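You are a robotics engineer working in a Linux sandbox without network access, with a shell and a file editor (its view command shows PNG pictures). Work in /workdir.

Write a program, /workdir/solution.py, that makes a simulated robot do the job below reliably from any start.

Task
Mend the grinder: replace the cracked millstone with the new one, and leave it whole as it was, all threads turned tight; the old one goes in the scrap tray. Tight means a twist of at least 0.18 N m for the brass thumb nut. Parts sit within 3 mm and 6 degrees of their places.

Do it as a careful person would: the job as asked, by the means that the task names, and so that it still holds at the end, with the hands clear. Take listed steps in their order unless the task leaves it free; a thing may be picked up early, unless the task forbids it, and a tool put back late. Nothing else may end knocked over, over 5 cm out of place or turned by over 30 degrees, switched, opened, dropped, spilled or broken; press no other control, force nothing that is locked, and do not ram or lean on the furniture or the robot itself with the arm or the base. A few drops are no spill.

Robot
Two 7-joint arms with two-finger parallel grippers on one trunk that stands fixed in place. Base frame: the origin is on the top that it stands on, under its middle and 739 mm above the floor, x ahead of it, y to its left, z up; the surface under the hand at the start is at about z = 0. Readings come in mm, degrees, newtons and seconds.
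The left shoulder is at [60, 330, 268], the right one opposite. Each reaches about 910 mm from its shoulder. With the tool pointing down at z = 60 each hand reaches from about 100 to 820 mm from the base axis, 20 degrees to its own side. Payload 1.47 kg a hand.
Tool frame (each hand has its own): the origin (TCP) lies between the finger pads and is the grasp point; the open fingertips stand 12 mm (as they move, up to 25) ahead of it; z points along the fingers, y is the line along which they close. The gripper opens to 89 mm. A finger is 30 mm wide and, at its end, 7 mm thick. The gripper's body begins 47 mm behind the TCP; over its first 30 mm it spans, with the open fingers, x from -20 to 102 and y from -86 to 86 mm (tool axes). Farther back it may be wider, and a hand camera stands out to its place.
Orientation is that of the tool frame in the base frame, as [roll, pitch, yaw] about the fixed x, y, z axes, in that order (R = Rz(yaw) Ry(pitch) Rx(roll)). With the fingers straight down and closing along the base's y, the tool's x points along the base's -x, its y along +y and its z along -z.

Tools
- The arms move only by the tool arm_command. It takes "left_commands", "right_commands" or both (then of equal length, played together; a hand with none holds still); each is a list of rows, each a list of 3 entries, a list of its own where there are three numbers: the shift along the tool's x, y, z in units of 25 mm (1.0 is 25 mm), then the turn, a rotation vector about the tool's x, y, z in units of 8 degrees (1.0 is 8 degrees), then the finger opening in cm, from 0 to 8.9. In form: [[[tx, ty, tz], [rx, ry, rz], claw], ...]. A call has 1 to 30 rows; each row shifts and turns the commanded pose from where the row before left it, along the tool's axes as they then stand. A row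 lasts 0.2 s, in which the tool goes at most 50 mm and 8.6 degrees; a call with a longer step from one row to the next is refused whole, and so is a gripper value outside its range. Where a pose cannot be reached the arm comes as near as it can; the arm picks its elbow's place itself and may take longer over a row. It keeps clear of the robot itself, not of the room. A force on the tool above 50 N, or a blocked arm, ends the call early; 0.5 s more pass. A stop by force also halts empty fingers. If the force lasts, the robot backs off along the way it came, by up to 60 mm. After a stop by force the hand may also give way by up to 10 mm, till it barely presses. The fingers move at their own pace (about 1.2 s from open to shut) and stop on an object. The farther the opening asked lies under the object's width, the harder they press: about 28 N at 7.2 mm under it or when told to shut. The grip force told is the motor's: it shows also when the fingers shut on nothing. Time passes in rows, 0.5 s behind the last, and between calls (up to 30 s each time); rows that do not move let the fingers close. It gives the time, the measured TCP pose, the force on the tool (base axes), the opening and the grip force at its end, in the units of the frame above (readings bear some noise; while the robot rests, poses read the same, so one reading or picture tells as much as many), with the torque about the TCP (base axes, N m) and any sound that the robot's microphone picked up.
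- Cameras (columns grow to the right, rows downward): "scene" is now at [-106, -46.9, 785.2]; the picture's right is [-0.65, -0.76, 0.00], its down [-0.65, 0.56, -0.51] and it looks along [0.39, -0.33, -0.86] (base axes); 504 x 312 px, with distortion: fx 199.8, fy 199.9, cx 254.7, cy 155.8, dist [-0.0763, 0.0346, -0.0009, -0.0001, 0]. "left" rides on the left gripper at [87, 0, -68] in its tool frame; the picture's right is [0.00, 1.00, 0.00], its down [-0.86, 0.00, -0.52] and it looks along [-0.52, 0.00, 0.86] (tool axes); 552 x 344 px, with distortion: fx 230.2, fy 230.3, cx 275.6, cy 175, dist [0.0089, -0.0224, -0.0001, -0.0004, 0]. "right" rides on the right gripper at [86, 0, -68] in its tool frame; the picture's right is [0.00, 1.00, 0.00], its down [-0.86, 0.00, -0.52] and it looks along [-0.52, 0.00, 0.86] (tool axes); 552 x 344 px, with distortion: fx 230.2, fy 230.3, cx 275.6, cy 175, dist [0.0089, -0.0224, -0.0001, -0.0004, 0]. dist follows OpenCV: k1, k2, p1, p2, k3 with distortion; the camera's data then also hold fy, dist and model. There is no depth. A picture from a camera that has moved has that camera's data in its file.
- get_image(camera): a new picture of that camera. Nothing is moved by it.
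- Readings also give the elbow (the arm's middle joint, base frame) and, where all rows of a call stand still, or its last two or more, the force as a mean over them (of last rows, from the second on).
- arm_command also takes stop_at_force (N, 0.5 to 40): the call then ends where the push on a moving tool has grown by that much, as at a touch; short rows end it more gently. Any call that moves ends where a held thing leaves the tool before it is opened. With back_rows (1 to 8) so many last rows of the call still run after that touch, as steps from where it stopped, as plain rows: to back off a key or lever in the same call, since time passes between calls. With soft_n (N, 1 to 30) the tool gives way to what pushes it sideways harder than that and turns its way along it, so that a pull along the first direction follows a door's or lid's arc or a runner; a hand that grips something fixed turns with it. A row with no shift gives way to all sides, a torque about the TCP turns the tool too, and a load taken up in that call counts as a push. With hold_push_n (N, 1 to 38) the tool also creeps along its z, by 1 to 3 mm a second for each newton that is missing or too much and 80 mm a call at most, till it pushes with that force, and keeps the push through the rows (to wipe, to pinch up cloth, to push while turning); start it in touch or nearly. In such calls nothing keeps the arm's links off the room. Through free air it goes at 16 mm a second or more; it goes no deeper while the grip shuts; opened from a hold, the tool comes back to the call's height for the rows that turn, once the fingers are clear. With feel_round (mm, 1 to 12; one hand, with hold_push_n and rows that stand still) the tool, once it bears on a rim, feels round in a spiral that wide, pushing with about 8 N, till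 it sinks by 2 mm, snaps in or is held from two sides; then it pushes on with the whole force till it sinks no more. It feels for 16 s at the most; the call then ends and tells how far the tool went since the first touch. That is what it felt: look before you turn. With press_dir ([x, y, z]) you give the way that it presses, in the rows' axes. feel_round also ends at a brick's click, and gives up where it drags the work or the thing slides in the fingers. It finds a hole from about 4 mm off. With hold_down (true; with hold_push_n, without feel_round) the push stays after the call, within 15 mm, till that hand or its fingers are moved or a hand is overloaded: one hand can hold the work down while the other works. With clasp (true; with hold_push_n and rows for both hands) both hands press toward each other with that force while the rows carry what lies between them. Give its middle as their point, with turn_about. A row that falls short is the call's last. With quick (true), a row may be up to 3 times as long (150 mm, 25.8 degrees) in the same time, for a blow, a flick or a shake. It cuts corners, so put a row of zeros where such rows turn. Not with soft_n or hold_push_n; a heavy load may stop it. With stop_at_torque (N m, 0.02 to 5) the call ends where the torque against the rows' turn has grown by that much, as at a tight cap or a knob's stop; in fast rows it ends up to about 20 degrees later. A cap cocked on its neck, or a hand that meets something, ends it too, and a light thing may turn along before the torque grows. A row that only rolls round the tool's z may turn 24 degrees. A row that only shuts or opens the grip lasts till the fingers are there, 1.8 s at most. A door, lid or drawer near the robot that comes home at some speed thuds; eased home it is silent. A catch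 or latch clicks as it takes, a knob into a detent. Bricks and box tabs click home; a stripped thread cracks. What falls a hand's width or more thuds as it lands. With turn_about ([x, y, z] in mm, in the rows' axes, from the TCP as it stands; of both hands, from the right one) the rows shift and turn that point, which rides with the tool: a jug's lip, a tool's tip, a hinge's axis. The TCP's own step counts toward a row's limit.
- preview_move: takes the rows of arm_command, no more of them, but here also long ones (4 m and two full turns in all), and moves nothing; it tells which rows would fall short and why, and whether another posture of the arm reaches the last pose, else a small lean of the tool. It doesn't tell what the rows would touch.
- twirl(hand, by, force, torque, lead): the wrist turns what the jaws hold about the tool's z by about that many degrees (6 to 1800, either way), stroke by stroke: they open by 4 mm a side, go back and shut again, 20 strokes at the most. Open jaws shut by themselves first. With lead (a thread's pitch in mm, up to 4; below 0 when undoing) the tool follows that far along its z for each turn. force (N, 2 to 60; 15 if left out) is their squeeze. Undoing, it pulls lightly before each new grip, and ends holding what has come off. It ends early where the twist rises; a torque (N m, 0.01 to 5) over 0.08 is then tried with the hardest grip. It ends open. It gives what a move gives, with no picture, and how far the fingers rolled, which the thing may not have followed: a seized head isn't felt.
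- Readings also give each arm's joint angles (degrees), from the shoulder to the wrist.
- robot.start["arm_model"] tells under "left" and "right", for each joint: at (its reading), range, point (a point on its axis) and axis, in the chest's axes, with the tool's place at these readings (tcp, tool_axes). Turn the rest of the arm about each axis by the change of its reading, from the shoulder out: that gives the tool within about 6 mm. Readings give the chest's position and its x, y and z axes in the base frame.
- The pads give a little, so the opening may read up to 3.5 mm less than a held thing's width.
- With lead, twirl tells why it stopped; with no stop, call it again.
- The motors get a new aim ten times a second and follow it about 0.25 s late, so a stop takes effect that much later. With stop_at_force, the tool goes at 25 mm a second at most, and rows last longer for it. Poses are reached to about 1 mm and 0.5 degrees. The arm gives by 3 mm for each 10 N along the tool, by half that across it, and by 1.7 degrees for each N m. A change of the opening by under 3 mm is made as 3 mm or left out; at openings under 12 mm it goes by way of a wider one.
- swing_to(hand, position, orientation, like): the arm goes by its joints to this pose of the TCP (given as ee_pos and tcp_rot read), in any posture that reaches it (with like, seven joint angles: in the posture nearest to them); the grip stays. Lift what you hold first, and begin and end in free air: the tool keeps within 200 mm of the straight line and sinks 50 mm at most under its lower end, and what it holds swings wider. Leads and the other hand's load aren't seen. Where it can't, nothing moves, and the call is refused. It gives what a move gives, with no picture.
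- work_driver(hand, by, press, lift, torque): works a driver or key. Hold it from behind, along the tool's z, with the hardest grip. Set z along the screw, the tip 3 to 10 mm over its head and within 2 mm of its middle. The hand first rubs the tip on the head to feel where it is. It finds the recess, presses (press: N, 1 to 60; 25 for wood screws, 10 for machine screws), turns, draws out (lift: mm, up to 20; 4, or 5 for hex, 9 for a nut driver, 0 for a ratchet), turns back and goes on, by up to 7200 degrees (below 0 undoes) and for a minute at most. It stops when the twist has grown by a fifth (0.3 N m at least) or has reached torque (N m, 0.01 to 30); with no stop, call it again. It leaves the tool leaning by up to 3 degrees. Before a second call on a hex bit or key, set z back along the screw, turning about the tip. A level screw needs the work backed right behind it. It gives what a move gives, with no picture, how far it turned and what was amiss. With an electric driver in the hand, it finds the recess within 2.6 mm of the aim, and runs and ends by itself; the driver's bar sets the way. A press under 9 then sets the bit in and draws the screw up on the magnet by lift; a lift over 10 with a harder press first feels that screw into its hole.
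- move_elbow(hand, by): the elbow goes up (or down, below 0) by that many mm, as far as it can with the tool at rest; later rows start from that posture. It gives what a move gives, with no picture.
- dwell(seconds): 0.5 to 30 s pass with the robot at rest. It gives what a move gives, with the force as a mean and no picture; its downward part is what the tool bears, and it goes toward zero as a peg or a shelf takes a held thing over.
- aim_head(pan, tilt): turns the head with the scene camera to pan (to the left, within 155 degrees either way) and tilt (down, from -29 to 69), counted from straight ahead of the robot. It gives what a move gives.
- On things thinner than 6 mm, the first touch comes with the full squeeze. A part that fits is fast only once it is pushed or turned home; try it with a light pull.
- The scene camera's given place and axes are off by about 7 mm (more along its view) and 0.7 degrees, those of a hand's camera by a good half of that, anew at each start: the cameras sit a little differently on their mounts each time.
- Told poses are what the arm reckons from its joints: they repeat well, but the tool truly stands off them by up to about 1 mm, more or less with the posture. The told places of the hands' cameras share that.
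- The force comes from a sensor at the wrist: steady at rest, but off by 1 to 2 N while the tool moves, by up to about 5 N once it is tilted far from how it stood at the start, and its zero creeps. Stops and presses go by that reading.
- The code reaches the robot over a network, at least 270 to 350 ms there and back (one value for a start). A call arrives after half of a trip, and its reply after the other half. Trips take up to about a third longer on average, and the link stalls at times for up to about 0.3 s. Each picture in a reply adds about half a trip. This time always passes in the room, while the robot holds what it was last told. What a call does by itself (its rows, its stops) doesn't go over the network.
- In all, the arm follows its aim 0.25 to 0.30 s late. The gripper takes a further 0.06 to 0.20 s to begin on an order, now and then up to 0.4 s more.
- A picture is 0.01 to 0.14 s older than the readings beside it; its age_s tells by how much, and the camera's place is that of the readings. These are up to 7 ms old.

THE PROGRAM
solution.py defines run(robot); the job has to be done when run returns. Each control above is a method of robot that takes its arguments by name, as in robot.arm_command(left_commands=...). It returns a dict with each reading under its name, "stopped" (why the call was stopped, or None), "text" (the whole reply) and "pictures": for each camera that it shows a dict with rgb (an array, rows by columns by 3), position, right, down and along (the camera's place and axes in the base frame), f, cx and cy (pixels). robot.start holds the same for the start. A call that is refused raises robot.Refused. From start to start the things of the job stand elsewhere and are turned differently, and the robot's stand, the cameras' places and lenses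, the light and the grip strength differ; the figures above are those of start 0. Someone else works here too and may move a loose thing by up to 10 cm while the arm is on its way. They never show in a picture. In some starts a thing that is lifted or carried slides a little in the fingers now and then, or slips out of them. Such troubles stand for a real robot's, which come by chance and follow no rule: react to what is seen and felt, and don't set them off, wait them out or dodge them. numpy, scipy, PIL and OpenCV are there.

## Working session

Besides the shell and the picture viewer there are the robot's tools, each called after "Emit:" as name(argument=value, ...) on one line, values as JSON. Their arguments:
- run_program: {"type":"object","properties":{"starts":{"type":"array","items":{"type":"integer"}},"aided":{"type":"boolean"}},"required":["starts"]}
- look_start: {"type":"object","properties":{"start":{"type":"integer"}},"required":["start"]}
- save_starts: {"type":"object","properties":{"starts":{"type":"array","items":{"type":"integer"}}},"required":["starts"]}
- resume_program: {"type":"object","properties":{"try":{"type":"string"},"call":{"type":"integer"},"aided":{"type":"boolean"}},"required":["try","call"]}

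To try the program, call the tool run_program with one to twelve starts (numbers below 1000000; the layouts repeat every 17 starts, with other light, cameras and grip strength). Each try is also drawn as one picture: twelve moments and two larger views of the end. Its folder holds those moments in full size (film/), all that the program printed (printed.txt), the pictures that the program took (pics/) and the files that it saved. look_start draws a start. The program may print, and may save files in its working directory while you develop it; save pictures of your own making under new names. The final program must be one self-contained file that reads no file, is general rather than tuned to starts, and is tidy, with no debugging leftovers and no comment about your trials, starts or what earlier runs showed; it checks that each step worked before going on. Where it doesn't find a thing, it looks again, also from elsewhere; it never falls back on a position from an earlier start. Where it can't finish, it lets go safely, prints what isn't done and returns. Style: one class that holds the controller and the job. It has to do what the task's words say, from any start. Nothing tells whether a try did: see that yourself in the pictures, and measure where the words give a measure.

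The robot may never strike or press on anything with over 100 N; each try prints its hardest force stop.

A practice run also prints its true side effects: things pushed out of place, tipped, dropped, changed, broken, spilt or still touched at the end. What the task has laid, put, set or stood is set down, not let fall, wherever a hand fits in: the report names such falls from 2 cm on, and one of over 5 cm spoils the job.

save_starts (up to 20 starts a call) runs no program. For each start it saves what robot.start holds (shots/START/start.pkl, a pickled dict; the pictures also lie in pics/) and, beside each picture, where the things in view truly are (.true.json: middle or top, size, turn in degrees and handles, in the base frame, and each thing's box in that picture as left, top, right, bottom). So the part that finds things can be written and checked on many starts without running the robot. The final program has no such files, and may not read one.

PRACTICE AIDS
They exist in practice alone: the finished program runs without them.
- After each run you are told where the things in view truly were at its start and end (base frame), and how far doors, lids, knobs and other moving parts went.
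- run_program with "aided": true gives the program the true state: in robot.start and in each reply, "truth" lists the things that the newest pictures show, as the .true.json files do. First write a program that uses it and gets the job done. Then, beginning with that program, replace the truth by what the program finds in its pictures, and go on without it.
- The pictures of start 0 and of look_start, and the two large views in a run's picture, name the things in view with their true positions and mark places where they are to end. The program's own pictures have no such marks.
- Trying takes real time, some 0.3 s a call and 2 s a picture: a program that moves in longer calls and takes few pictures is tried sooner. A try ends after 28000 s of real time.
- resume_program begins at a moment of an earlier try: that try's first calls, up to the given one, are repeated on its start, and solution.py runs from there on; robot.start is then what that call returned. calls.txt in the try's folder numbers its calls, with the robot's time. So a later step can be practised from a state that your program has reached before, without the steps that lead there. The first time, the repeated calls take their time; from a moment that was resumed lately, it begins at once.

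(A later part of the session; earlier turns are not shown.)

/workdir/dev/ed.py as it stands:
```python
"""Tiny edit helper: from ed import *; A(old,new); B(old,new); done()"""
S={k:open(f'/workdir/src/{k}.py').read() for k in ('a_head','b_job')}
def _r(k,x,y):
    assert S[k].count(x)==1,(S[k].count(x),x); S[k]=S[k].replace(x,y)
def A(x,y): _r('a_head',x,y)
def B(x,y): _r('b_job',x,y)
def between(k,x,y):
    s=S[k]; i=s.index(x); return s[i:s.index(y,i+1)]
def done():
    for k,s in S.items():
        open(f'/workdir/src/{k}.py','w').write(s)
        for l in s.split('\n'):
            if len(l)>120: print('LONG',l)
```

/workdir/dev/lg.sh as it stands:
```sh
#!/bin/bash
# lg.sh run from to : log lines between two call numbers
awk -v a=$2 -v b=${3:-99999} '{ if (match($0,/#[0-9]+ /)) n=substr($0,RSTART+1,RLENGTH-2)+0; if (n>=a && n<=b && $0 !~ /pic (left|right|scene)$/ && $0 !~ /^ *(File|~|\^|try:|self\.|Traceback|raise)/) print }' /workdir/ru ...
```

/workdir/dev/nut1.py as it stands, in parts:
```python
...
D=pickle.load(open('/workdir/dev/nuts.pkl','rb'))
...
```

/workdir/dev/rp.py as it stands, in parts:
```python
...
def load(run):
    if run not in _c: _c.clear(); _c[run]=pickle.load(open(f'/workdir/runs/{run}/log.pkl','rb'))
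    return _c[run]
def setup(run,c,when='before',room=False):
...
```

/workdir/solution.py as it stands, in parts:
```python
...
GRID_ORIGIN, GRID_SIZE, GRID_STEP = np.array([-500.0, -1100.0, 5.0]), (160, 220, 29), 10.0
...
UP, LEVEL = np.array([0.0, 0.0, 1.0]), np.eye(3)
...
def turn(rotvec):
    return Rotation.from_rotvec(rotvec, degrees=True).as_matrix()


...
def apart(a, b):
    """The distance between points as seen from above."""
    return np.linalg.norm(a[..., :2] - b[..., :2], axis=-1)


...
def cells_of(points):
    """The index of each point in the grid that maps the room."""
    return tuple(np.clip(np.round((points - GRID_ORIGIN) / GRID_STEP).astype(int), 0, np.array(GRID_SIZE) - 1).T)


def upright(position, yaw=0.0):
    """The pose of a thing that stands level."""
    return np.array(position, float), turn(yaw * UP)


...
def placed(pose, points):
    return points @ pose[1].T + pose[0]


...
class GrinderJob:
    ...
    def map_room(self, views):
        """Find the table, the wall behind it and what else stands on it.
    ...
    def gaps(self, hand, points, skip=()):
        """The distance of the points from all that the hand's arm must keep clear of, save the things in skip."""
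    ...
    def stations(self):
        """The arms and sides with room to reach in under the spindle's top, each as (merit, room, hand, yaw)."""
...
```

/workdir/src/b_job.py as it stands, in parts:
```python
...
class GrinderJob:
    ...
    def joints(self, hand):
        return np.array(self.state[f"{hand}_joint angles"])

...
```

```bash
cd /workdir && cat dev/z35.py && echo ------- && cat dev/z24.py && echo ------ && cat dev/z34.py && echo ----- && cat dev/rp.py && ls; ls tries 2>/dev/null | tail -30
```

```text
exec(open('/workdir/dev/rp.py').read().split("if __name__")[0])
run=sys.argv[1]; D=load(run); c=[x for x in D['ctx'] if x['fn']=='find'][2]; j,v,r=setup(run,c,'after',room=True); t=D['ctx'][-1]['truth']['grinder leaflet']; P=upright(np.r_[t['centre'][:2],0],t['yaw'])
print(t); H=((j.room.gaps<0).sum(-1)*10)
for y in range(130,-131,-20): print('%4d'%y,*['%3d'%H[cells_of(placed(P,np.array([x,y,0.])))[:2]] for x in range(-250,251,20)])
ims=[]
for v in j.room.views:
    im=np.zeros((344,552,3),np.uint8); a=v.rgb[...,::-1].astype(np.uint8); im[:a.shape[0],:a.shape[1]]=a
    for x in(-210,210):
        for y in(-96,0,96):
            for z in(0,265): cv2.circle(im,tuple(project(v,placed(P,np.array([x,y,z],float))).round().astype(int).tolist()),2,(0,255,255) if z else (255,255,0),-1)
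    ims.append(im)
save(ims,3)
-------
exec(open('/workdir/dev/rp.py').read().split("if __name__")[0])
import glob
for d in sorted(sum([glob.glob('/workdir/runs/'+a+'*') for a in sys.argv[1:]],[])):
    run=d.split('/')[-1]; D=load(run); c=[x for x in D['ctx'] if x['fn']=='find'][2]
    j,v,r=setup(run,c,'after',room=True); t=c['truth'].get('grinder leaflet'); V=j.room.views; out=[]
    if not t: continue
    G=j.room.ground; q=(G-t['centre'])@turn(t['yaw']*UP); dl=np.hypot(np.maximum(abs(q[...,0])-210,0),np.maximum(abs(q[...,1])-96,0))
    for SHADOW in (50,20):
        j.map_room(V); F=(j.room.gaps[...,0]<0)&(dl>70)&(np.hypot(G[...,0],G[...,1])>60)&(G[...,0]>0)
        near=np.min([gap_to(SHAPES[n],p,G) for n,p in j.places.items()],0)
        out.append(f'{(F&(near<150)).sum()}')
    inner=(abs(q[...,0])<195)&(abs(q[...,1])<80)
    print(run[-3:],len(V),'phantoms',*out,'leaflet: nearest thing',round(near[dl==0].min()),'worst gap',j.room.gaps[...,0][inner].max().round(),'free share',(j.room.gaps[...,0][inner]>0).mean().round(2))
------
exec(open('/workdir/dev/rp.py').read().split("if __name__")[0])
import glob
for d in sorted(sum([glob.glob('/workdir/runs/'+a+'*') for a in sys.argv[1:]],[])):
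    run=d.split('/')[-1]; L=load(run)['log']; T=[(n,l) for n,e in enumerate(L) if isinstance(e[2],dict) for l in e[2].get('text','').split('\n') if 'leant' in l]
    J=np.array([e[2][h+'_joint angles'] for e in L if isinstance(e[2],dict) and 'left_opening' in e[2] for h in HANDS])
    print(run[1:3]+'.'+run[9:],'J5 %.0f'%np.abs(J[:,4]).max(),*[f'#{n} {l[4:]}' for n,l in T],end=' | ')
-----
"""Replay helpers: contexts of the locate calls of a dev run.  rp.py scale run:call,call[b|t|l]"""
import sys,pickle,copy,re; sys.path[:0]=['/workdir/dev']
exec(open('/workdir/src/a_head.py').read()+open('/workdir/src/b_job.py').read())
np.set_printoptions(precision=1, suppress=True, linewidth=220)
_t=open('/workdir/dev/tail.py').read(); exec(_t[_t.index('TRUE ='):_t.index('def run(robot)')])
class Fake:
    Refused=ValueError
    def __init__(s,start): s.start=start; s.next=None
    def get_image(s,camera): return s.next
_c={}
def load(run):
    if run not in _c: _c.clear(); _c[run]=pickle.load(open(f'/workdir/runs/{run}/log.pkl','rb'))
    return _c[run]
def setup(run,c,when='before',room=False):
    L=load(run)['log']; r=Fake(L[0][2]); j=GrinderJob(r); d=copy.deepcopy(c[when])
    j.state.update(d.pop('state')); vars(j).update(d)
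    if room:
        V=[]; keep=j.places; st=dict(j.state); held=j.held; j.held=None; offs=copy.deepcopy(j.offsets)
        j.places=[x for x in load(run)['ctx'] if x['fn']=='find'][2]['after']['places']; stack=j.stack; j.stack=['base',*STRIPPING[::-1]]
        S=[n for n,e in enumerate(L) if e[0]=='get_image' and e[1]['camera']=='scene'][:2]
        for n in range(1,S[-1]+1):
            if isinstance(L[n][2],dict): j.state.update(L[n][2])
            if any(0<=s-n<3 for s in S): r.next=L[n][2]; V.append(j.look(L[n][1]['camera']))
        j.map_room(V); j.places=keep; j.state=st; j.held=held; j.stack=stack; j.offsets=offs
    n=c['call']
    while L[n][0]!='get_image': n-=1
    r.next=L[n][2]; r.truth=c['truth']; return j,j.look(L[n][1]['camera']),r
def ctx_at(run,call,fn=None):
    return [c for c in load(run)['ctx'] if c['call']<=call and (fn is None or c['fn']==fn)][-1]
def overlay(v,items,sc=4,size=(70,70),centre=None,gam=0.6,flip=True,sp=2.5,txt=''):
    allp=[]
    for shape,pose in items:
        P,_=in_sight(without(v,'load'),shape,pose,sp); allp.append(project(v,P@pose[1].T+pose[0]))
    c=((allp[0].min(0)+allp[0].max(0))/2 if len(allp[0]) else np.array([276,172.])) if centre is None else centre
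    M=np.array([[-sc,0,sc*(size[0]+c[0])],[0,-sc,sc*(size[1]+c[1])]],float)
    im=cv2.warpAffine((255*(v.rgb[...,::-1]/255.)**gam).astype(np.uint8),M,(int(2*sc*size[0]),int(2*sc*size[1])),flags=cv2.INTER_CUBIC)
    for q,col in zip(allp,[(255,255,0),(0,0,255),(0,255,0)]):
        for u in q@M[:,:2].T+M[:,2]: cv2.circle(im,(int(round(u[0])),int(round(u[1]))),1,col,-1)
    cv2.putText(im,txt,(4,14),0,0.5,(0,255,255),1)
    return im
def save(ims,cols):
    while len(ims)%cols: ims.append(ims[0]*0)
    cv2.imwrite('/workdir/view/b.png',np.vstack([np.hstack(ims[i:i+cols]) for i in range(0,len(ims),cols)]))
def show(run,c,sc=3,size=(80,80),prior=False):
    j,v,r=setup(run,c); items=[]; name=c['what']
    shape=stacked(j.stack,['base']) if name=='base' else stacked(j.stack,[name],-SEATS[name]) if c['fn']=='locate_top' else SHAPES[name]
    if 'result' in c: items.append((shape,c['result']))
    if prior or not items:
        p=j.load_pose() if c['fn']=='locate_load' else (j.places['base'][0]+(SEATS[name]+j.proud)*UP,j.places['base'][1]) if c['fn']=='locate_top' else j.places.get(name)
        if p is not None: items.append((shape,p))
    if not items: items=[(shape,upright([0,0,0]))]
    return overlay(v,items,sc,size,txt=f"{run} #{c['call']} {c['fn']} {name}")
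if __name__=='__main__':
    ims=[]; sc=float(sys.argv[1]); 
    for a in sys.argv[2:]:
        run,calls=a.split(':')
        for k in calls.split(','):
            for c in load(run)['ctx']:
                if c['fn']!='calibrate' and c['call']==int(re.sub('[a-z]','',k)) and (k[-1].isdigit() or (c['fn']+'_____t')[7]==k[-1]): ims.append(show(run,c,sc,(240/sc,240/sc)))
    save(ims,min(3,len(ims)))
bak
dev
pics
runs
shots
solution.py
src
start0
view
```

```bash
cd /workdir && export OMP_NUM_THREADS=1 OPENBLAS_NUM_THREADS=1; ls runs | tail -50 | tr '\n' ' '; echo; ls runs/*/log.pkl | sed 's/runs.//; s/.log.pkl//' | tr '\n' ' '; python dev/z35.py 048_start604
```

```text
044_start454 044_start458 045_start510 045_start511 045_start512 045_start513 045_start514 045_start515 045_start516 045_start517 045_start518 045_start519 045_start522 045_start526 046_start111111 046_start23456 046_start424242 046_start520 046_start521 046_start523 046_start524 046_start525 046_start65432 046_start7001 046_start777001 046_start900017 047_start600 047_start601 047_start602 047_start603 047_start604 047_start605 047_start606 047_start607 047_start608 047_start609 047_start610 047_start65432 048_start601 048_start604 048_start606 048_start607 048_start609 048_start612 048_start613 048_start614 048_start615 048_start616 048_start620 048_start65432 
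002_start1 003_start1 004_start1 005_start1 006_start1 007_start1 008_start1 009_start1 010_start1 011_start1 012_start1 013_start0 013_start1 013_start2 013_start3 013_start4 013_start5 013_start6 013_start7 013_start8 014_start10 014_start11 014_start12 014_start13 014_start14 014_start15 014_start16 014_start9 016_start0 016_start1 017_start0 017_start1 017_start12 017_start8 018_start0 018_start1 018_start12 018_start16 018_start2 018_start3 018_start6 018_start7 018_start8 018_start9 019_start1 019_start5 020_start5 021_start5 022_start0 022_start12 022_start14 022_start3 022_start4 022_start5 022_start8 022_start9 023_start9 024_start19 024_start23 024_start24 024_start26 024_start27 024_start28 024_start30 024_start32 024_start33 024_start5 026_start5 027_start23 028_start1 028_start10 028_start13 028_start2 028_start6 028_start7 029_start0 029_start11 029_start12 029_start14 029_start15 029_start3 029_start4 029_start5 029_start8 029_start9 030_start100 030_start101 030_start102 030_start103 030_start104 030_start105 030_start106 030_start107 030_start108 030_start109 030_start110 030_start111 034_start106 035_start106 036_start106 037_start100 037_start212 037_start229 037_start236 037_start258 038_start306 038_start307 038_start308 038_start309 038_start310 038_start311 038_start315 038_start318 038_start319 038_start320 038_start321 038_start322 039_start327 039_start329 039_start330 039_start331 039_start333 039_start334 039_start335 039_start346 039_start347 039_start348 039_start350 039_start351 040_start327 043_start424 044_start424 044_start426 044_start433 044_start437 044_start441 044_start450 044_start454 044_start458 047_start600 047_start601 047_start602 047_start603 047_start604 047_start605 047_start606 047_start607 047_start608 047_start609 047_start610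 047_start65432 048_start601 048_start604 048_start606 048_start607 048_start609 048_start612 048_start613 048_start614 048_start615 048_start616 048_start620 048_start65432 {'name': 'grinder leaflet', 'centre': [578.0, -200.0, 133.0], 'size': [420.0, 193.0, 265.0], 'yaw': -33.0, 'tilt': 0, 'foot_top_z': [0.0, 265.0]}
 130   0   0   0   0   0   0   0   0   0   0   0   0   0   0   0   0   0   0   0   0   0   0   0   0   0   0
 110   0   0   0   0   0   0   0   0   0   0   0   0   0   0   0   0   0   0   0   0   0   0   0   0   0   0
  90   0   0   0   0   0   0   0   0  30   0   0  40   0   0   0   0   0   0   0  50  80  50  30  10   0   0
  70   0   0  80  70  80  80  70 220 220 210 220 220 230 240 230 230 220 150 120  90  80  60  30  10   0   0
  50   0   0   0 110 140 260 260 260 260 260 260 260 260 260 260 270 260 210 140 110  80  50  40  10   0   0
  30   0   0 170 240 250 250 250 250 240 240 240 240 250 240 250 250 240 250 190 180 110  60  40  10   0   0
  10   0   0 210 210 210 220 210 210 220 220 220 210 210 210 210 220 210 210 220 210 160 100  80  20   0   0
 -10   0   0 180 180 180 180 180 180 180 180 180 190 180 190 190 170 170 180 170 180 180 180 130  70   0   0
 -30   0   0 150 150 160 160 160 150 150 150 150 160 150 150 160 150 150 160 140 150 150 140 150 130  70   0
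 -50   0   0   0 110 120 120 130 130 130 130 130 120 120 120 120 120 120 130 120 120 130 120 110  80  10   0
 -70   0   0   0  70  90  80  90 100  90  90 100  90 100 100  90  90  90  90  90  90  90  90  90  70  10   0
 -90   0   0   0  50  60  60  70  60  60  60  60  60  60  70  60  60  70  60  50  60  50  60  40  20   0   0
-110   0   0   0   0   0   0   0   0   0   0   0   0   0   0   0   0   0   0   0   0   0   0   0   0   0   0
-130   0   0   0   0   0   0   0   0   0   0   0   0   0   0   0   0   0   0   0   0   0   0   0   0   0   0
```

```bash
cd /workdir && export OMP_NUM_THREADS=1 OPENBLAS_NUM_THREADS=1; mkdir -p bak/v3f && cp src/*.py solution.py bak/v3f/ && PYTHONPATH=dev python - <<'E'
from ed import *
B('''        filled = np.logical_and.accumulate(~free, -1) & inside[..., None]
        self.room = SimpleNamespace(
            views=views, wall=(outward, outward @ middle + min(size) / 2), table=ground[inset > -10], ground=ground,
            margin=ndimage.distance_transform_edt(top) * GRID_STEP,
''','''        filled = np.logical_and.accumulate(~free, -1) & inside[..., None]
        if self.room:
            filled = ndimage.binary_propagation(filled, mask=filled | self.room.filled & ~free)
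        self.room = SimpleNamespace(
            views=views, wall=(outward, outward @ middle + min(size) / 2), table=ground[inset > -10], ground=ground,
            margin=ndimage.distance_transform_edt(top) * GRID_STEP, filled=filled,
''')
B('''        Space is free where the table shows behind it. The job's things are left out, with what they hide close by.
''','''        Space is free where the table shows behind it, and above that, unless a thing mapped before may overhang there.
        The job's things are left out, with what they hide close by.
''')
done()
E
cat > dev/z36.py <<'E'
exec(open('/workdir/dev/rp.py').read().split("if __name__")[0])
import glob
from multiprocessing import Pool
def one(d):
    run=d.split('/')[-1]; D=load(run); c=[x for x in D['ctx'] if x['fn']=='find'][2]
    j,v,r=setup(run,c,'after',room=True); t=[x for x in D['ctx'] if 'grinder leaflet' in x['truth']]
    if not t: return run+' no leaflet'
    t=t[0]['truth']['grinder leaflet']; V=j.room.views; P=upright(np.r_[t['centre'][:2],0],t['yaw'])
    board=placed(P,np.array([(x,-90+145*s,260*s) for x in np.linspace(-205,205,21) for s in np.linspace(0.05,1,12)]))
    out=[]; places=j.places
    if not j.rests: return run+' no rests'
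    rests=[x for x in D['ctx'] if x['fn'] not in('find','calibrate')][0]['before']['rests']; j.rests=rests
    for mode in ('3','6','new'):
        j.room=None
        if mode=='new':
            j.places={}; j.map_room(V[:3]); j.places=places
        j.map_room(V[:3] if mode=='3' else V)
        g=j.room.gaps[cells_of(board)]; st=j.stations()
        G=j.room.ground; q=(G-t['centre'])@turn(t['yaw']*UP); dl=np.hypot(np.maximum(abs(q[...,0])-210,0),np.maximum(abs(q[...,1])-96,0))
        ph=(j.room.filled&((dl>70)&(apart(G,places['base'][0])<300)&(np.hypot(G[...,0],G[...,1])>100))[...,None]).sum()
        out.append(f'{mode}: worst {g.max():4.0f} ph {ph:5d} room {max(st)[1] if st else -99:4.0f} n {len(st):2d}')
    return f'{run[:3]}.{run[9:]:6s} L{int(run[9:])%17:2d} {len(V)} '+' | '.join(out)
if __name__=='__main__':
    with Pool(6) as p: print('\n'.join(p.map(one,sorted(sum([glob.glob('/workdir/runs/'+a+'*') for a in sys.argv[1:]],[])),1)))
E
nproc; time python dev/z36.py 044 047 048_start61 048_start620
```

```text
1
044.424    L16 6 3: worst    5 ph    52 room  -99 n  0 | 6: worst   17 ph    52 room    9 n  9 | new: worst    5 ph    52 room    9 n  9
044.426    L 1 6 3: worst    5 ph     0 room   19 n 26 | 6: worst   31 ph     0 room   19 n 26 | new: worst    5 ph     0 room   19 n 26
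044.433    L 8 6 3: worst   52 ph     0 room   19 n 24 | 6: worst   52 ph     0 room   19 n 24 | new: worst   52 ph     0 room   19 n 24
044.437    L12 6 3: worst   17 ph   128 room   -5 n  7 | 6: worst   25 ph   128 room   -5 n  7 | new: worst   17 ph   128 room   -5 n  7
044.441    L16 6 3: worst   17 ph    87 room   19 n  8 | 6: worst   17 ph    87 room   19 n  8 | new: worst   17 ph    87 room   19 n  8
044.450    L 8 6 3: worst   35 ph     0 room   19 n 25 | 6: worst   35 ph     0 room   19 n 25 | new: worst   35 ph     0 room   19 n 25
044.454    L12 6 3: worst   17 ph    69 room   14 n  9 | 6: worst   17 ph    69 room   14 n  9 | new: worst   17 ph    69 room   14 n  9
044.458    L16 6 3: worst   17 ph    29 room   11 n  9 | 6: worst   23 ph    29 room   11 n  9 | new: worst   23 ph    29 room   11 n  9
047.600    L 5 6 3: worst   31 ph     0 room   19 n 22 | 6: worst   31 ph     0 room   19 n 22 | new: worst   31 ph     0 room   19 n 22
047.601    L 6 6 3: worst   17 ph     0 room   19 n 31 | 6: worst   17 ph     0 room   19 n 31 | new: worst   17 ph     0 room   19 n 31
047.602    L 7 6 3: worst   35 ph     0 room   19 n 11 | 6: worst   88 ph     0 room   19 n 11 | new: worst   44 ph     0 room   19 n 11
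047.603    L 8 6 3: worst   32 ph     0 room   19 n 25 | 6: worst   32 ph     0 room   19 n 25 | new: worst   32 ph     0 room   19 n 25
047.604    L 9 6 3: worst   15 ph     0 room   19 n 23 | 6: worst   92 ph     0 room   19 n 23 | new: worst   31 ph     0 room   19 n 23
047.605    L10 6 3: worst   25 ph     0 room   19 n 21 | 6: worst   31 ph     0 room   19 n 21 | new: worst   28 ph     0 room   19 n 21
047.606    L11 6 3: worst    5 ph     0 room   19 n 26 | 6: worst   31 ph     0 room   19 n 26 | new: worst    5 ph     0 room   19 n 26
047.607    L12 6 3: worst    9 ph     0 room   12 n  8 | 6: worst   25 ph     0 room   12 n  8 | new: worst    9 ph     0 room   12 n  8
047.608    L13 6 3: worst   17 ph     0 room   19 n 25 | 6: worst   31 ph     0 room   19 n 25 | new: worst   17 ph     0 room   19 n 25
047.609    L14 6 3: worst   25 ph     0 room   19 n 22 | 6: worst   25 ph     0 room   19 n 22 | new: worst   25 ph     0 room   19 n 22
047.610    L15 6 3: worst   25 ph   282 room   19 n 20 | 6: worst   40 ph    87 room   19 n 20 | new: worst   27 ph   238 room   19 n 20
047.65432  L16 6 3: worst   23 ph   112 room    6 n  7 | 6: worst   23 ph   112 room    6 n  7 | new: worst   23 ph   112 room    6 n  7
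048.612    L 0 6 3: worst   36 ph     0 room   19 n 10 | 6: worst   36 ph     0 room   19 n 10 | new: worst   36 ph     0 room   19 n 10
048.613    L 1 6 3: worst    5 ph     0 room   19 n 25 | 6: worst   27 ph     0 room   19 n 25 | new: worst    5 ph     0 room   19 n 25
048.614    L 2 6 3: worst   25 ph     0 room   19 n 20 | 6: worst   31 ph     0 room   19 n 20 | new: worst   27 ph     0 room   19 n 20
048.615    L 3 6 3: worst   35 ph     0 room   19 n 10 | 6: worst   78 ph     0 room   19 n 10 | new: worst   35 ph     0 room   19 n 10
048.616    L 4 6 3: worst   25 ph     0 room   19 n 22 | 6: worst   25 ph     0 room   19 n 22 | new: worst   25 ph     0 room   19 n 22
048.620    L 8 6 3: worst   35 ph     0 room   19 n 22 | 6: worst   35 ph     0 room   19 n 22 | new: worst   35 ph     0 room   19 n 22
real	0m31.387s
user	0m52.878s
sys	0m8.084s
```

```bash
cd /workdir && export OMP_NUM_THREADS=1 OPENBLAS_NUM_THREADS=1; PYTHONPATH=dev python - <<'E'
from ed import *
A('''    strain = np.maximum([np.abs(joints[..., 2]) - 55, 60 - joints[..., 3], 25 - np.abs(joints[..., 5])], 0).sum(0)
''','''    _, _, upper_roll, elbow, lower_roll, wrist, _ = np.moveaxis(np.abs(joints), -1, 0)
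    strain = np.maximum([upper_roll - 55, 60 - elbow, lower_roll - 110, 25 - wrist], 0).sum(0)
''')
done()
E
cat dev/z33.py; cat dev/hnut.py; cat dev/lf.sh; python - <<'E'
import pickle
s=pickle.load(open('/workdir/runs/048_start606/log.pkl','rb'))['log'][0][2]
print(s['arm_model']['left']['range'])
E
grep -n "Trying\|Stopped" runs/048_start606/printed.txt | head -30
```

```text
exec(open('/workdir/dev/rp.py').read().split("if __name__")[0])
run,a,b=sys.argv[1],int(sys.argv[2]),int(sys.argv[3]); c=ctx_at(run,a); j,v,r=setup(run,c,'after',room=True); L=load(run)['log']; j.held=None
for n in range(a,b+1):
    k=L[n][1]
    if L[n][0]=='get_image' or isinstance(L[n][2],str): continue
    h=k.get('hand') or ('left' if 'left_commands' in k else 'right')
    if L[n][0]=='arm_command' and (len(k[h+'_commands'])<3 or k.get('stop_at_force')) and not L[n][2]['stopped']: continue
    j.state.update({k:x for k,x in L[n][2].items() if k!='pictures'}); st=j.stance(h); q=j.joints(h); nat=natural_postures(j.arms[h],st[None,None])[0][0,0]
    t=[l for l in L[n][2]['text'].split('\n') if 'leant' in l or 'keep' in l or 'reach' in l]
    print(n,L[n][0][:4],h[0],st.round().astype(int),q.round().astype(int),nat.round().astype(int),'e%.0f c%.0f'%(ease(j.arms[h],q),j.arm_clearance(h,q[None,None],np.array([[True]]))[0,0]),*[x[:70] for x in t])
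def HOOK(job, P):
    """Practice only: drop the freed nut (or the new stone) again and again; the job must get it upright in hand."""
    rng = np.random.default_rng(int(abs(P.start['right_ee_pos'][0] * 10)) + 5)
    NUTS = [[-98.8, -45.4, 790.3], [-99.1, -35.1, 784.0], [-86.3, -0.4, 787.5], [-108.0, -15.9, 771.6], [-94.3, -32.0, 786.9], [-104.1, 1.9, 772.6]]
    name = 'nut' if any(np.allclose(P.start['pictures']['scene']['position'], s) for s in NUTS) else NEW
    S = SimpleNamespace(n=0, steps=0, out=[name]); adv0 = GrinderJob.advance; und0 = GrinderJob.leave; print0 = print
    globals()['print'] = lambda *a, **k: None if str(a[:1]).startswith(("('Trying", '("Trying')) else print0(*a, **k)
    def advance(self):
        if (name == 'nut' and 'nut' in self.stack) or not self.inspected: return adv0(self)
        S.steps += 1; self.scrapped = S.n  # a new stage for each drop
        if self.strayed: return self.regain()
        if not self.held: return self.pick(name)
        if not self.mountable(): return self.park()
        hand = self.held.hand; spot, yaw = self.choose_spot(); st = self.load_stances(spot, yaw) + lifted(HOVER)
        self.travel(hand, st); self.look(hand)
        if S.n: S.out[-1] += f'/{S.steps}st'
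        if S.n == (4 if name == 'nut' else 6): self.tight = True; return
        S.n += 1; S.steps = 0
        for _ in range(20):
            aim = st + ([0, 0, rng.uniform(-25, 40), 0, rng.choice([-55, -50, -45, 40, 44])] if name == 'nut' else [0, 0, rng.uniform(-25, 20), 0, rng.uniform(-56, -25)])
            if self.rate(hand, aim[None], wide(name), heights=(0,))[0] > 15: break
        else: aim = st
        self.line(hand, aim); origin, axes = self.load_pose(); self.held = None; self.set_claw(hand, wide(name))
        self.places[name] = upright(origin * [1, 1, 0]); S.out.append(f'd{S.n}'); P.w('DROP', origin)
        self.strayed.add(name); self.unsure.add(name); self.regain()
        S.out[-1] += f":t{tilt_of(self.places[name]):.0f}"
    def leave(self): print(*S.out); und0(self)
    GrinderJob.advance = advance; GrinderJob.leave = leave
#!/bin/bash
W=175 /workdir/dev/lg.sh "$@" | sed -E 's/yaw [-0-9.]+ tilt 0.0 //; s/ [0-9.]+s$//; s/ Tz [-0-9.]+//; s/ cmd / /; s/: the force on the tool cha.*/ force/; s/ ty [-0-9.]+ tilt 0 / /; s/.match.: /m/; s/.fit.: /f/'
[[-175.0, 175.0], [-116.0, 118.0], [-175.0, 175.0], [-3.0, 181.0], [-175.0, 175.0], [-95.0, 178.0], [-175.0, 175.0]]
1:Stopped, as the left hand didn't get where it should: there is no free way. Not done: the new millstone isn't on the grinder; the nut isn't on the grinder.
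```

```bash
cd /workdir && export OMP_NUM_THREADS=1 OPENBLAS_NUM_THREADS=1; cat dev/build.sh; HOOK=dev/hnut.py dev/build.sh dev; grep -c "" solution.py
```

```text
#!/bin/bash
# build.sh [dev [try call]]   (env HOOK=file appends a dev hook)
cd /workdir
cat src/a_head.py src/b_job.py > solution.py
if [ "$1" = dev ]; then cat dev/tail.py $HOOK >> solution.py; [ -n "$2" ] && sed -i "s/^RESUME = None/RESUME = ('$2', $3)/" solution.py; fi
python -c "import ast;ast.parse(open('solution.py').read())"
1919
```

Emit:
run_program(starts=[601,604,606,607,609,65432,602,603,605,608,610,600], aided=true)

```text
start 601: the program ran to its end; ended at 650 s after 288 calls; force stops 0; side effects: none; picture: runs/049_start601/film.png
truly, at the start (base frame, mm): new millstone middle [275.0, -281.0, 9.0], turned -27.0 degrees; grey runner stone middle [255.0, -130.0, 112.0], turned -90.0 degrees; stone cover middle [255.0, -130.0, 116.0], turned -90.0 degrees; grinder hopper middle [255.0, -130.0, 163.0], turned -90.0 degrees; grinder crank middle [255.0, -168.0, 219.0], turned -90.0 degrees; brass thumb nut middle [255.0, -130.0, 219.0], turned -90.0 degrees; scrap top [257.0, -450.0, 4.0], turned -89.0 degrees; grinder leaflet middle [525.0, -423.0, 133.0], turned -87.0 degrees; grinder base middle [255.0, -130.0, 109.0], turned -90.0 degrees; scrap tray middle [257.0, -450.0, 11.0], turned -89.0 degrees
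truly, at the end (base frame, mm): new millstone middle [275.0, -281.0, 9.0], turned -27.0 degrees; stone cover middle [255.0, -130.0, 116.0], turned -90.0 degrees; grinder hopper middle [255.0, -130.0, 163.0], turned -90.0 degrees; grinder crank middle [255.0, -169.0, 216.0], turned -90.0 degrees; brass thumb nut middle [339.0, 40.0, 8.0], turned 87.0 degrees; scrap top [257.0, -450.0, 4.0], turned -89.0 degrees
nut d1:t0/10st d2:t0/7st/8st d4:t90/10st
calls 289 time 649.4 cpu 39 tight True #102 nut wasn't between fingers|#232 nut?|#240 nut?

start 604: the program ran to its end; ended at 600 s after 262 calls; force stops 0; side effects: none; picture: runs/049_start604/film.png
truly, at the start (base frame, mm): new millstone middle [300.0, -195.0, 9.0], turned 137.0 degrees; grey runner stone middle [201.0, -124.0, 112.0], turned -45.0 degrees; stone cover middle [201.0, -124.0, 116.0], turned -45.0 degrees; grinder hopper middle [201.0, -124.0, 163.0], turned -45.0 degrees; grinder crank middle [228.0, -150.0, 219.0], turned -45.0 degrees; brass thumb nut middle [201.0, -124.0, 219.0], turned -45.0 degrees; scrap top [363.0, -355.0, 4.0], turned -147.0 degrees; grinder base middle [201.0, -124.0, 109.0], turned -45.0 degrees
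truly, at the end (base frame, mm): new millstone middle [300.0, -195.0, 9.0], turned 137.0 degrees; stone cover middle [202.0, -124.0, 116.0], turned -45.0 degrees; grinder hopper middle [202.0, -124.0, 163.0], turned -45.0 degrees; grinder crank middle [229.0, -152.0, 216.0], turned -45.0 degrees; brass thumb nut middle [280.0, 39.0, 8.0], turned 172.0 degrees; scrap top [363.0, -355.0, 4.0], turned -147.0 degrees
nut d1:t90/6st d2:t90/6st d3:t90/9st d4:t0/4st
calls 263 time 600.2 cpu 43 tight True

start 606: the program ran to its end; ended at 455 s after 195 calls; force stops 0; side effects: none; picture: runs/049_start606/film.png
truly, at the start (base frame, mm): new millstone middle [161.0, -21.0, 9.0], turned -91.0 degrees; grey runner stone middle [205.0, 120.0, 112.0], turned -90.0 degrees; stone cover middle [205.0, 120.0, 116.0], turned -90.0 degrees; grinder hopper middle [205.0, 120.0, 163.0], turned -90.0 degrees; grinder crank middle [205.0, 82.0, 219.0], turned -90.0 degrees; brass thumb nut middle [205.0, 120.0, 219.0], turned -90.0 degrees; scrap top [281.0, -206.0, 4.0], turned -94.0 degrees; grinder leaflet middle [537.0, -118.0, 133.0], turned -99.0 degrees
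truly, at the end (base frame, mm): new millstone middle [161.0, -21.0, 9.0], turned -91.0 degrees; stone cover middle [205.0, 120.0, 116.0], turned -90.0 degrees; grinder hopper middle [205.0, 120.0, 163.0], turned -90.0 degrees; grinder crank middle [204.0, 81.0, 216.0], turned -90.0 degrees; brass thumb nut middle [371.0, 159.0, 8.0], turned 102.0 degrees; scrap top [281.0, -206.0, 4.0], turned -94.0 degrees
nut d1:t0/2st d2:t90/5st d3:t90/4st d4:t0/4st
calls 196 time 454.8 cpu 38 tight True

start 607: the program ran to its end; ended at 687 s after 266 calls; force stops 0; side effects: none; picture: runs/049_start607/film.png
truly, at the start (base frame, mm): new millstone middle [147.0, 29.0, 9.0], turned 1.0 degrees; grey runner stone middle [155.0, 170.0, 112.0], turned -90.0 degrees; stone cover middle [155.0, 170.0, 116.0], turned -90.0 degrees; grinder hopper middle [155.0, 170.0, 163.0], turned -90.0 degrees; grinder crank middle [155.0, 132.0, 219.0], turned -90.0 degrees; brass thumb nut middle [155.0, 170.0, 219.0], turned -90.0 degrees; scrap top [8.0, -147.0, 4.0], turned -108.0 degrees; grinder leaflet middle [515.0, -77.0, 133.0], turned -91.0 degrees
truly, at the end (base frame, mm): new millstone middle [147.0, 29.0, 9.0], turned 1.0 degrees; stone cover middle [155.0, 170.0, 116.0], turned -90.0 degrees; grinder hopper middle [155.0, 170.0, 163.0], turned -90.0 degrees; grinder crank middle [155.0, 131.0, 216.0], turned -90.0 degrees; brass thumb nut middle [503.0, 251.0, 13.0], turned -132.0 degrees; scrap top [8.0, -147.0, 4.0], turned -108.0 degrees
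Stopped, as there is no free place for the nut. Not done: the new millstone isn't on the grinder; the nut isn't on the grinder.
nut d1:t90/6st d2:t0/7st d3:t0/10st d4:t0
calls 267 time 686.8 cpu 133 tight False #186 nut?|#259 there is no free place for nut|#259 there is no free place for nut|#261 nut had to be left

start 609: the program ran to its end; ended at 543 s after 240 calls; force stops 0; side effects: none; picture: runs/049_start609/film.png
truly, at the start (base frame, mm): new millstone middle [343.0, -182.0, 9.0], turned 113.0 degrees; grey runner stone middle [201.0, -124.0, 112.0], turned -45.0 degrees; stone cover middle [201.0, -124.0, 116.0], turned -45.0 degrees; grinder hopper middle [201.0, -124.0, 163.0], turned -45.0 degrees; grinder crank middle [228.0, -150.0, 219.0], turned -45.0 degrees; brass thumb nut middle [201.0, -124.0, 219.0], turned -45.0 degrees; scrap top [422.0, -416.0, 4.0], turned -21.0 degrees; grinder leaflet middle [551.0, -96.0, 133.0], turned -57.0 degrees; scrap tray middle [422.0, -416.0, 11.0], turned -21.0 degrees; grinder base middle [201.0, -124.0, 109.0], turned -45.0 degrees
truly, at the end (base frame, mm): new millstone middle [343.0, -182.0, 9.0], turned 113.0 degrees; stone cover middle [202.0, -124.0, 116.0], turned -45.0 degrees; grinder hopper middle [202.0, -124.0, 163.0], turned -45.0 degrees; grinder crank middle [229.0, -152.0, 216.0], turned -45.0 degrees; brass thumb nut middle [220.0, 69.0, 8.0], turned -117.0 degrees; scrap top [422.0, -416.0, 4.0], turned -21.0 degrees
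nut d1:t90/8st d2:t90/4st d3:t90/5st d4:t90/7st
calls 241 time 542.9 cpu 33 tight True #96 right hand didn't get where it should: there is no free way

start 65432: the program ran to its end; ended at 504 s after 215 calls; force stops 0; side effects: none; picture: runs/049_start65432/film.png
truly, at the start (base frame, mm): new millstone middle [202.0, 16.0, 9.0], turned -159.0 degrees; grey runner stone middle [155.0, 170.0, 112.0], turned -90.0 degrees; stone cover middle [155.0, 170.0, 116.0], turned -90.0 degrees; grinder hopper middle [155.0, 170.0, 163.0], turned -90.0 degrees; grinder crank middle [155.0, 132.0, 219.0], turned -90.0 degrees; brass thumb nut middle [155.0, 170.0, 219.0], turned -90.0 degrees; scrap top [80.0, -170.0, 4.0], turned -85.0 degrees; grinder leaflet middle [500.0, -70.0, 133.0], turned -98.0 degrees
truly, at the end (base frame, mm): new millstone middle [202.0, 16.0, 9.0], turned -159.0 degrees; stone cover middle [155.0, 170.0, 116.0], turned -90.0 degrees; grinder hopper middle [155.0, 170.0, 163.0], turned -90.0 degrees; grinder crank middle [155.0, 131.0, 216.0], turned -90.0 degrees; brass thumb nut middle [341.0, 221.0, 8.0], turned -21.0 degrees; scrap top [80.0, -170.0, 4.0], turned -85.0 degrees
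nut d1:t0/2st d2:t0/7st d3:t0/10st d4:t0/2st
calls 216 time 503.8 cpu 48 tight True #169 nut?|#183 nut slipped out of fingers

start 602: the program ran to its end; ended at 270 s after 119 calls; force stops 0; side effects: none; picture: runs/049_start602/film.png
truly, at the start (base frame, mm): new millstone middle [195.0, -338.0, 9.0], turned -61.0 degrees; grey runner stone middle [166.0, -159.0, 112.0], turned -45.0 degrees; stone cover middle [166.0, -159.0, 116.0], turned -45.0 degrees; grinder hopper middle [166.0, -159.0, 163.0], turned -45.0 degrees; grinder crank middle [193.0, -186.0, 219.0], turned -45.0 degrees; brass thumb nut middle [166.0, -159.0, 219.0], turned -45.0 degrees; scrap top [326.0, -490.0, 4.0], turned -29.0 degrees; grinder base middle [166.0, -159.0, 109.0], turned -45.0 degrees; grinder leaflet middle [507.0, -252.0, 133.0], turned -40.0 degrees; scrap tray middle [326.0, -490.0, 11.0], turned -29.0 degrees
truly, at the end (base frame, mm): new millstone middle [190.0, 101.0, 9.0], turned -8.0 degrees; stone cover middle [166.0, -159.0, 116.0], turned -45.0 degrees; grinder hopper middle [166.0, -159.0, 163.0], turned -45.0 degrees; grinder crank middle [193.0, -186.0, 219.0], turned -45.0 degrees; brass thumb nut middle [166.0, -159.0, 219.0], turned -45.0 degrees; scrap top [326.0, -490.0, 4.0], turned -29.0 degrees
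new millstone d1:t0/2st d2:t0/2st d3:t0/2st d4:t0/2st d5:t0/2st d6:t0/4st
calls 120 time 269.3 cpu 39 tight True #97 new slipped out of fingers

start 603: the program ran to its end; ended at 254 s after 113 calls; force stops 0; side effects: none; picture: runs/049_start603/film.png
truly, at the start (base frame, mm): new millstone middle [424.0, 77.0, 9.0], turned 84.0 degrees; grey runner stone middle [265.0, 131.0, 112.0], turned 45.0 degrees; stone cover middle [265.0, 131.0, 116.0], turned 45.0 degrees; grinder hopper middle [265.0, 131.0, 163.0], turned 45.0 degrees; grinder crank middle [292.0, 157.0, 219.0], turned 45.0 degrees; brass thumb nut middle [265.0, 131.0, 219.0], turned 45.0 degrees; scrap top [528.0, 283.0, 4.0], turned 66.0 degrees; grinder leaflet middle [350.0, 543.0, 133.0], turned 60.0 degrees; grinder base middle [265.0, 131.0, 109.0], turned 45.0 degrees
truly, at the end (base frame, mm): new millstone middle [341.0, -51.0, 9.0], turned 48.0 degrees; stone cover middle [265.0, 131.0, 116.0], turned 45.0 degrees; grinder hopper middle [265.0, 131.0, 163.0], turned 45.0 degrees; grinder crank middle [292.0, 157.0, 219.0], turned 45.0 degrees; brass thumb nut middle [265.0, 131.0, 219.0], turned 45.0 degrees; scrap top [528.0, 283.0, 4.0], turned 66.0 degrees
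new millstone d1:t0/2st d2:t0/2st d3:t0/4st d4:t0/2st d5:t0/2st d6:t0/2st
calls 114 time 253.4 cpu 35 tight True #55 new?

start 605: the program ran to its end; ended at 448 s after 185 calls; force stops 0; side effects: none; picture: runs/049_start605/film.png
truly, at the start (base frame, mm): new millstone middle [247.0, -355.0, 9.0], turned -19.0 degrees; grey runner stone middle [237.0, -159.0, 112.0], turned -45.0 degrees; stone cover middle [237.0, -159.0, 116.0], turned -45.0 degrees; grinder hopper middle [237.0, -159.0, 163.0], turned -45.0 degrees; grinder crank middle [263.0, -186.0, 219.0], turned -45.0 degrees; brass thumb nut middle [237.0, -159.0, 219.0], turned -45.0 degrees; scrap top [535.0, -384.0, 4.0], turned -43.0 degrees; scrap tray middle [535.0, -384.0, 11.0], turned -43.0 degrees
truly, at the end (base frame, mm): new millstone middle [341.0, 74.0, 9.0], turned 62.0 degrees; stone cover middle [237.0, -159.0, 116.0], turned -45.0 degrees; grinder hopper middle [237.0, -159.0, 163.0], turned -45.0 degrees; grinder crank middle [263.0, -186.0, 219.0], turned -45.0 degrees; brass thumb nut middle [237.0, -159.0, 219.0], turned -45.0 degrees; scrap top [535.0, -384.0, 4.0], turned -43.0 degrees
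new millstone d1:t0/2st d2:t0/2st d3:t0/2st d4:t0/4st d5:t0/11st d6:t0/4st
calls 186 time 448.2 cpu 55 tight True #83 new slipped out of fingers|#104 new?|#114 new slipped out of fingers|#125 new slipped out of fingers|#141 new slipped out of fingers|#163 new slipped out of fingers

start 608: the program ran to its end; ended at 290 s after 129 calls; force stops 0; side effects: none; picture: runs/049_start608/film.png
truly, at the start (base frame, mm): new millstone middle [267.0, -45.0, 9.0], turned -120.0 degrees; grey runner stone middle [205.0, 120.0, 112.0], turned -90.0 degrees; stone cover middle [205.0, 120.0, 116.0], turned -90.0 degrees; grinder hopper middle [205.0, 120.0, 163.0], turned -90.0 degrees; grinder crank middle [205.0, 82.0, 219.0], turned -90.0 degrees; brass thumb nut middle [205.0, 120.0, 219.0], turned -90.0 degrees; scrap top [167.0, -194.0, 4.0], turned -70.0 degrees; grinder leaflet middle [535.0, -81.0, 133.0], turned -92.0 degrees; grinder base middle [205.0, 120.0, 109.0], turned -90.0 degrees; scrap tray middle [167.0, -194.0, 11.0], turned -70.0 degrees
truly, at the end (base frame, mm): new millstone middle [312.0, 312.0, 9.0], turned -107.0 degrees; stone cover middle [205.0, 120.0, 116.0], turned -90.0 degrees; grinder hopper middle [205.0, 120.0, 163.0], turned -90.0 degrees; grinder crank middle [205.0, 82.0, 219.0], turned -90.0 degrees; brass thumb nut middle [205.0, 120.0, 219.0], turned -90.0 degrees; scrap top [167.0, -194.0, 4.0], turned -70.0 degrees
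new millstone d1:t0/2st d2:t0/2st d3:t0/4st d4:t0/2st d5:t0/2st d6:t0/2st
calls 130 time 290.3 cpu 37 tight True #19 new?|#70 new slipped out of fingers

start 610: the program ran to its end; ended at 270 s after 119 calls; force stops 0; side effects: none; picture: runs/049_start610/film.png
truly, at the start (base frame, mm): new millstone middle [214.0, -239.0, 9.0], turned 153.0 degrees; grey runner stone middle [166.0, -88.0, 112.0], turned -45.0 degrees; stone cover middle [166.0, -88.0, 116.0], turned -45.0 degrees; grinder hopper middle [166.0, -88.0, 163.0], turned -45.0 degrees; grinder crank middle [193.0, -115.0, 219.0], turned -45.0 degrees; brass thumb nut middle [166.0, -88.0, 219.0], turned -45.0 degrees; scrap top [392.0, -384.0, 4.0], turned -27.0 degrees; grinder base middle [166.0, -88.0, 109.0], turned -45.0 degrees; scrap tray middle [392.0, -384.0, 11.0], turned -27.0 degrees; grinder leaflet middle [592.0, -247.0, 133.0], turned -42.0 degrees
truly, at the end (base frame, mm): new millstone middle [340.0, 10.0, 9.0], turned -171.0 degrees; stone cover middle [166.0, -88.0, 116.0], turned -45.0 degrees; grinder hopper middle [166.0, -88.0, 163.0], turned -45.0 degrees; grinder crank middle [193.0, -115.0, 219.0], turned -45.0 degrees; brass thumb nut middle [166.0, -88.0, 219.0], turned -45.0 degrees; scrap top [392.0, -384.0, 4.0], turned -27.0 degrees
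new millstone d1:t0/2st d2:t0/2st d3:t0/2st d4:t0/2st d5:t0/2st d6:t0/4st
calls 120 time 269.6 cpu 37 tight True #97 new slipped out of fingers

start 600: the program ran to its end; ended at 255 s after 111 calls; force stops 0; side effects: none; picture: runs/049_start600/film.png
truly, at the start (base frame, mm): new millstone middle [128.0, -238.0, 9.0], turned -30.0 degrees; grey runner stone middle [201.0, -124.0, 112.0], turned -45.0 degrees; stone cover middle [201.0, -124.0, 116.0], turned -45.0 degrees; grinder hopper middle [201.0, -124.0, 163.0], turned -45.0 degrees; grinder crank middle [228.0, -150.0, 219.0], turned -45.0 degrees; brass thumb nut middle [201.0, -124.0, 219.0], turned -45.0 degrees; scrap top [407.0, -432.0, 4.0], turned -53.0 degrees; scrap tray middle [407.0, -432.0, 11.0], turned -53.0 degrees
truly, at the end (base frame, mm): new millstone middle [249.0, 70.0, 9.0], turned 82.0 degrees; stone cover middle [201.0, -124.0, 116.0], turned -45.0 degrees; grinder hopper middle [201.0, -124.0, 163.0], turned -45.0 degrees; grinder crank middle [228.0, -150.0, 219.0], turned -45.0 degrees; brass thumb nut middle [201.0, -124.0, 219.0], turned -45.0 degrees; scrap top [407.0, -432.0, 4.0], turned -53.0 degrees
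new millstone d1:t0/2st d2:t0/2st d3:t0/2st d4:t0/2st d5:t0/2st d6:t0/2st
calls 112 time 255.1 cpu 36 tight True
```

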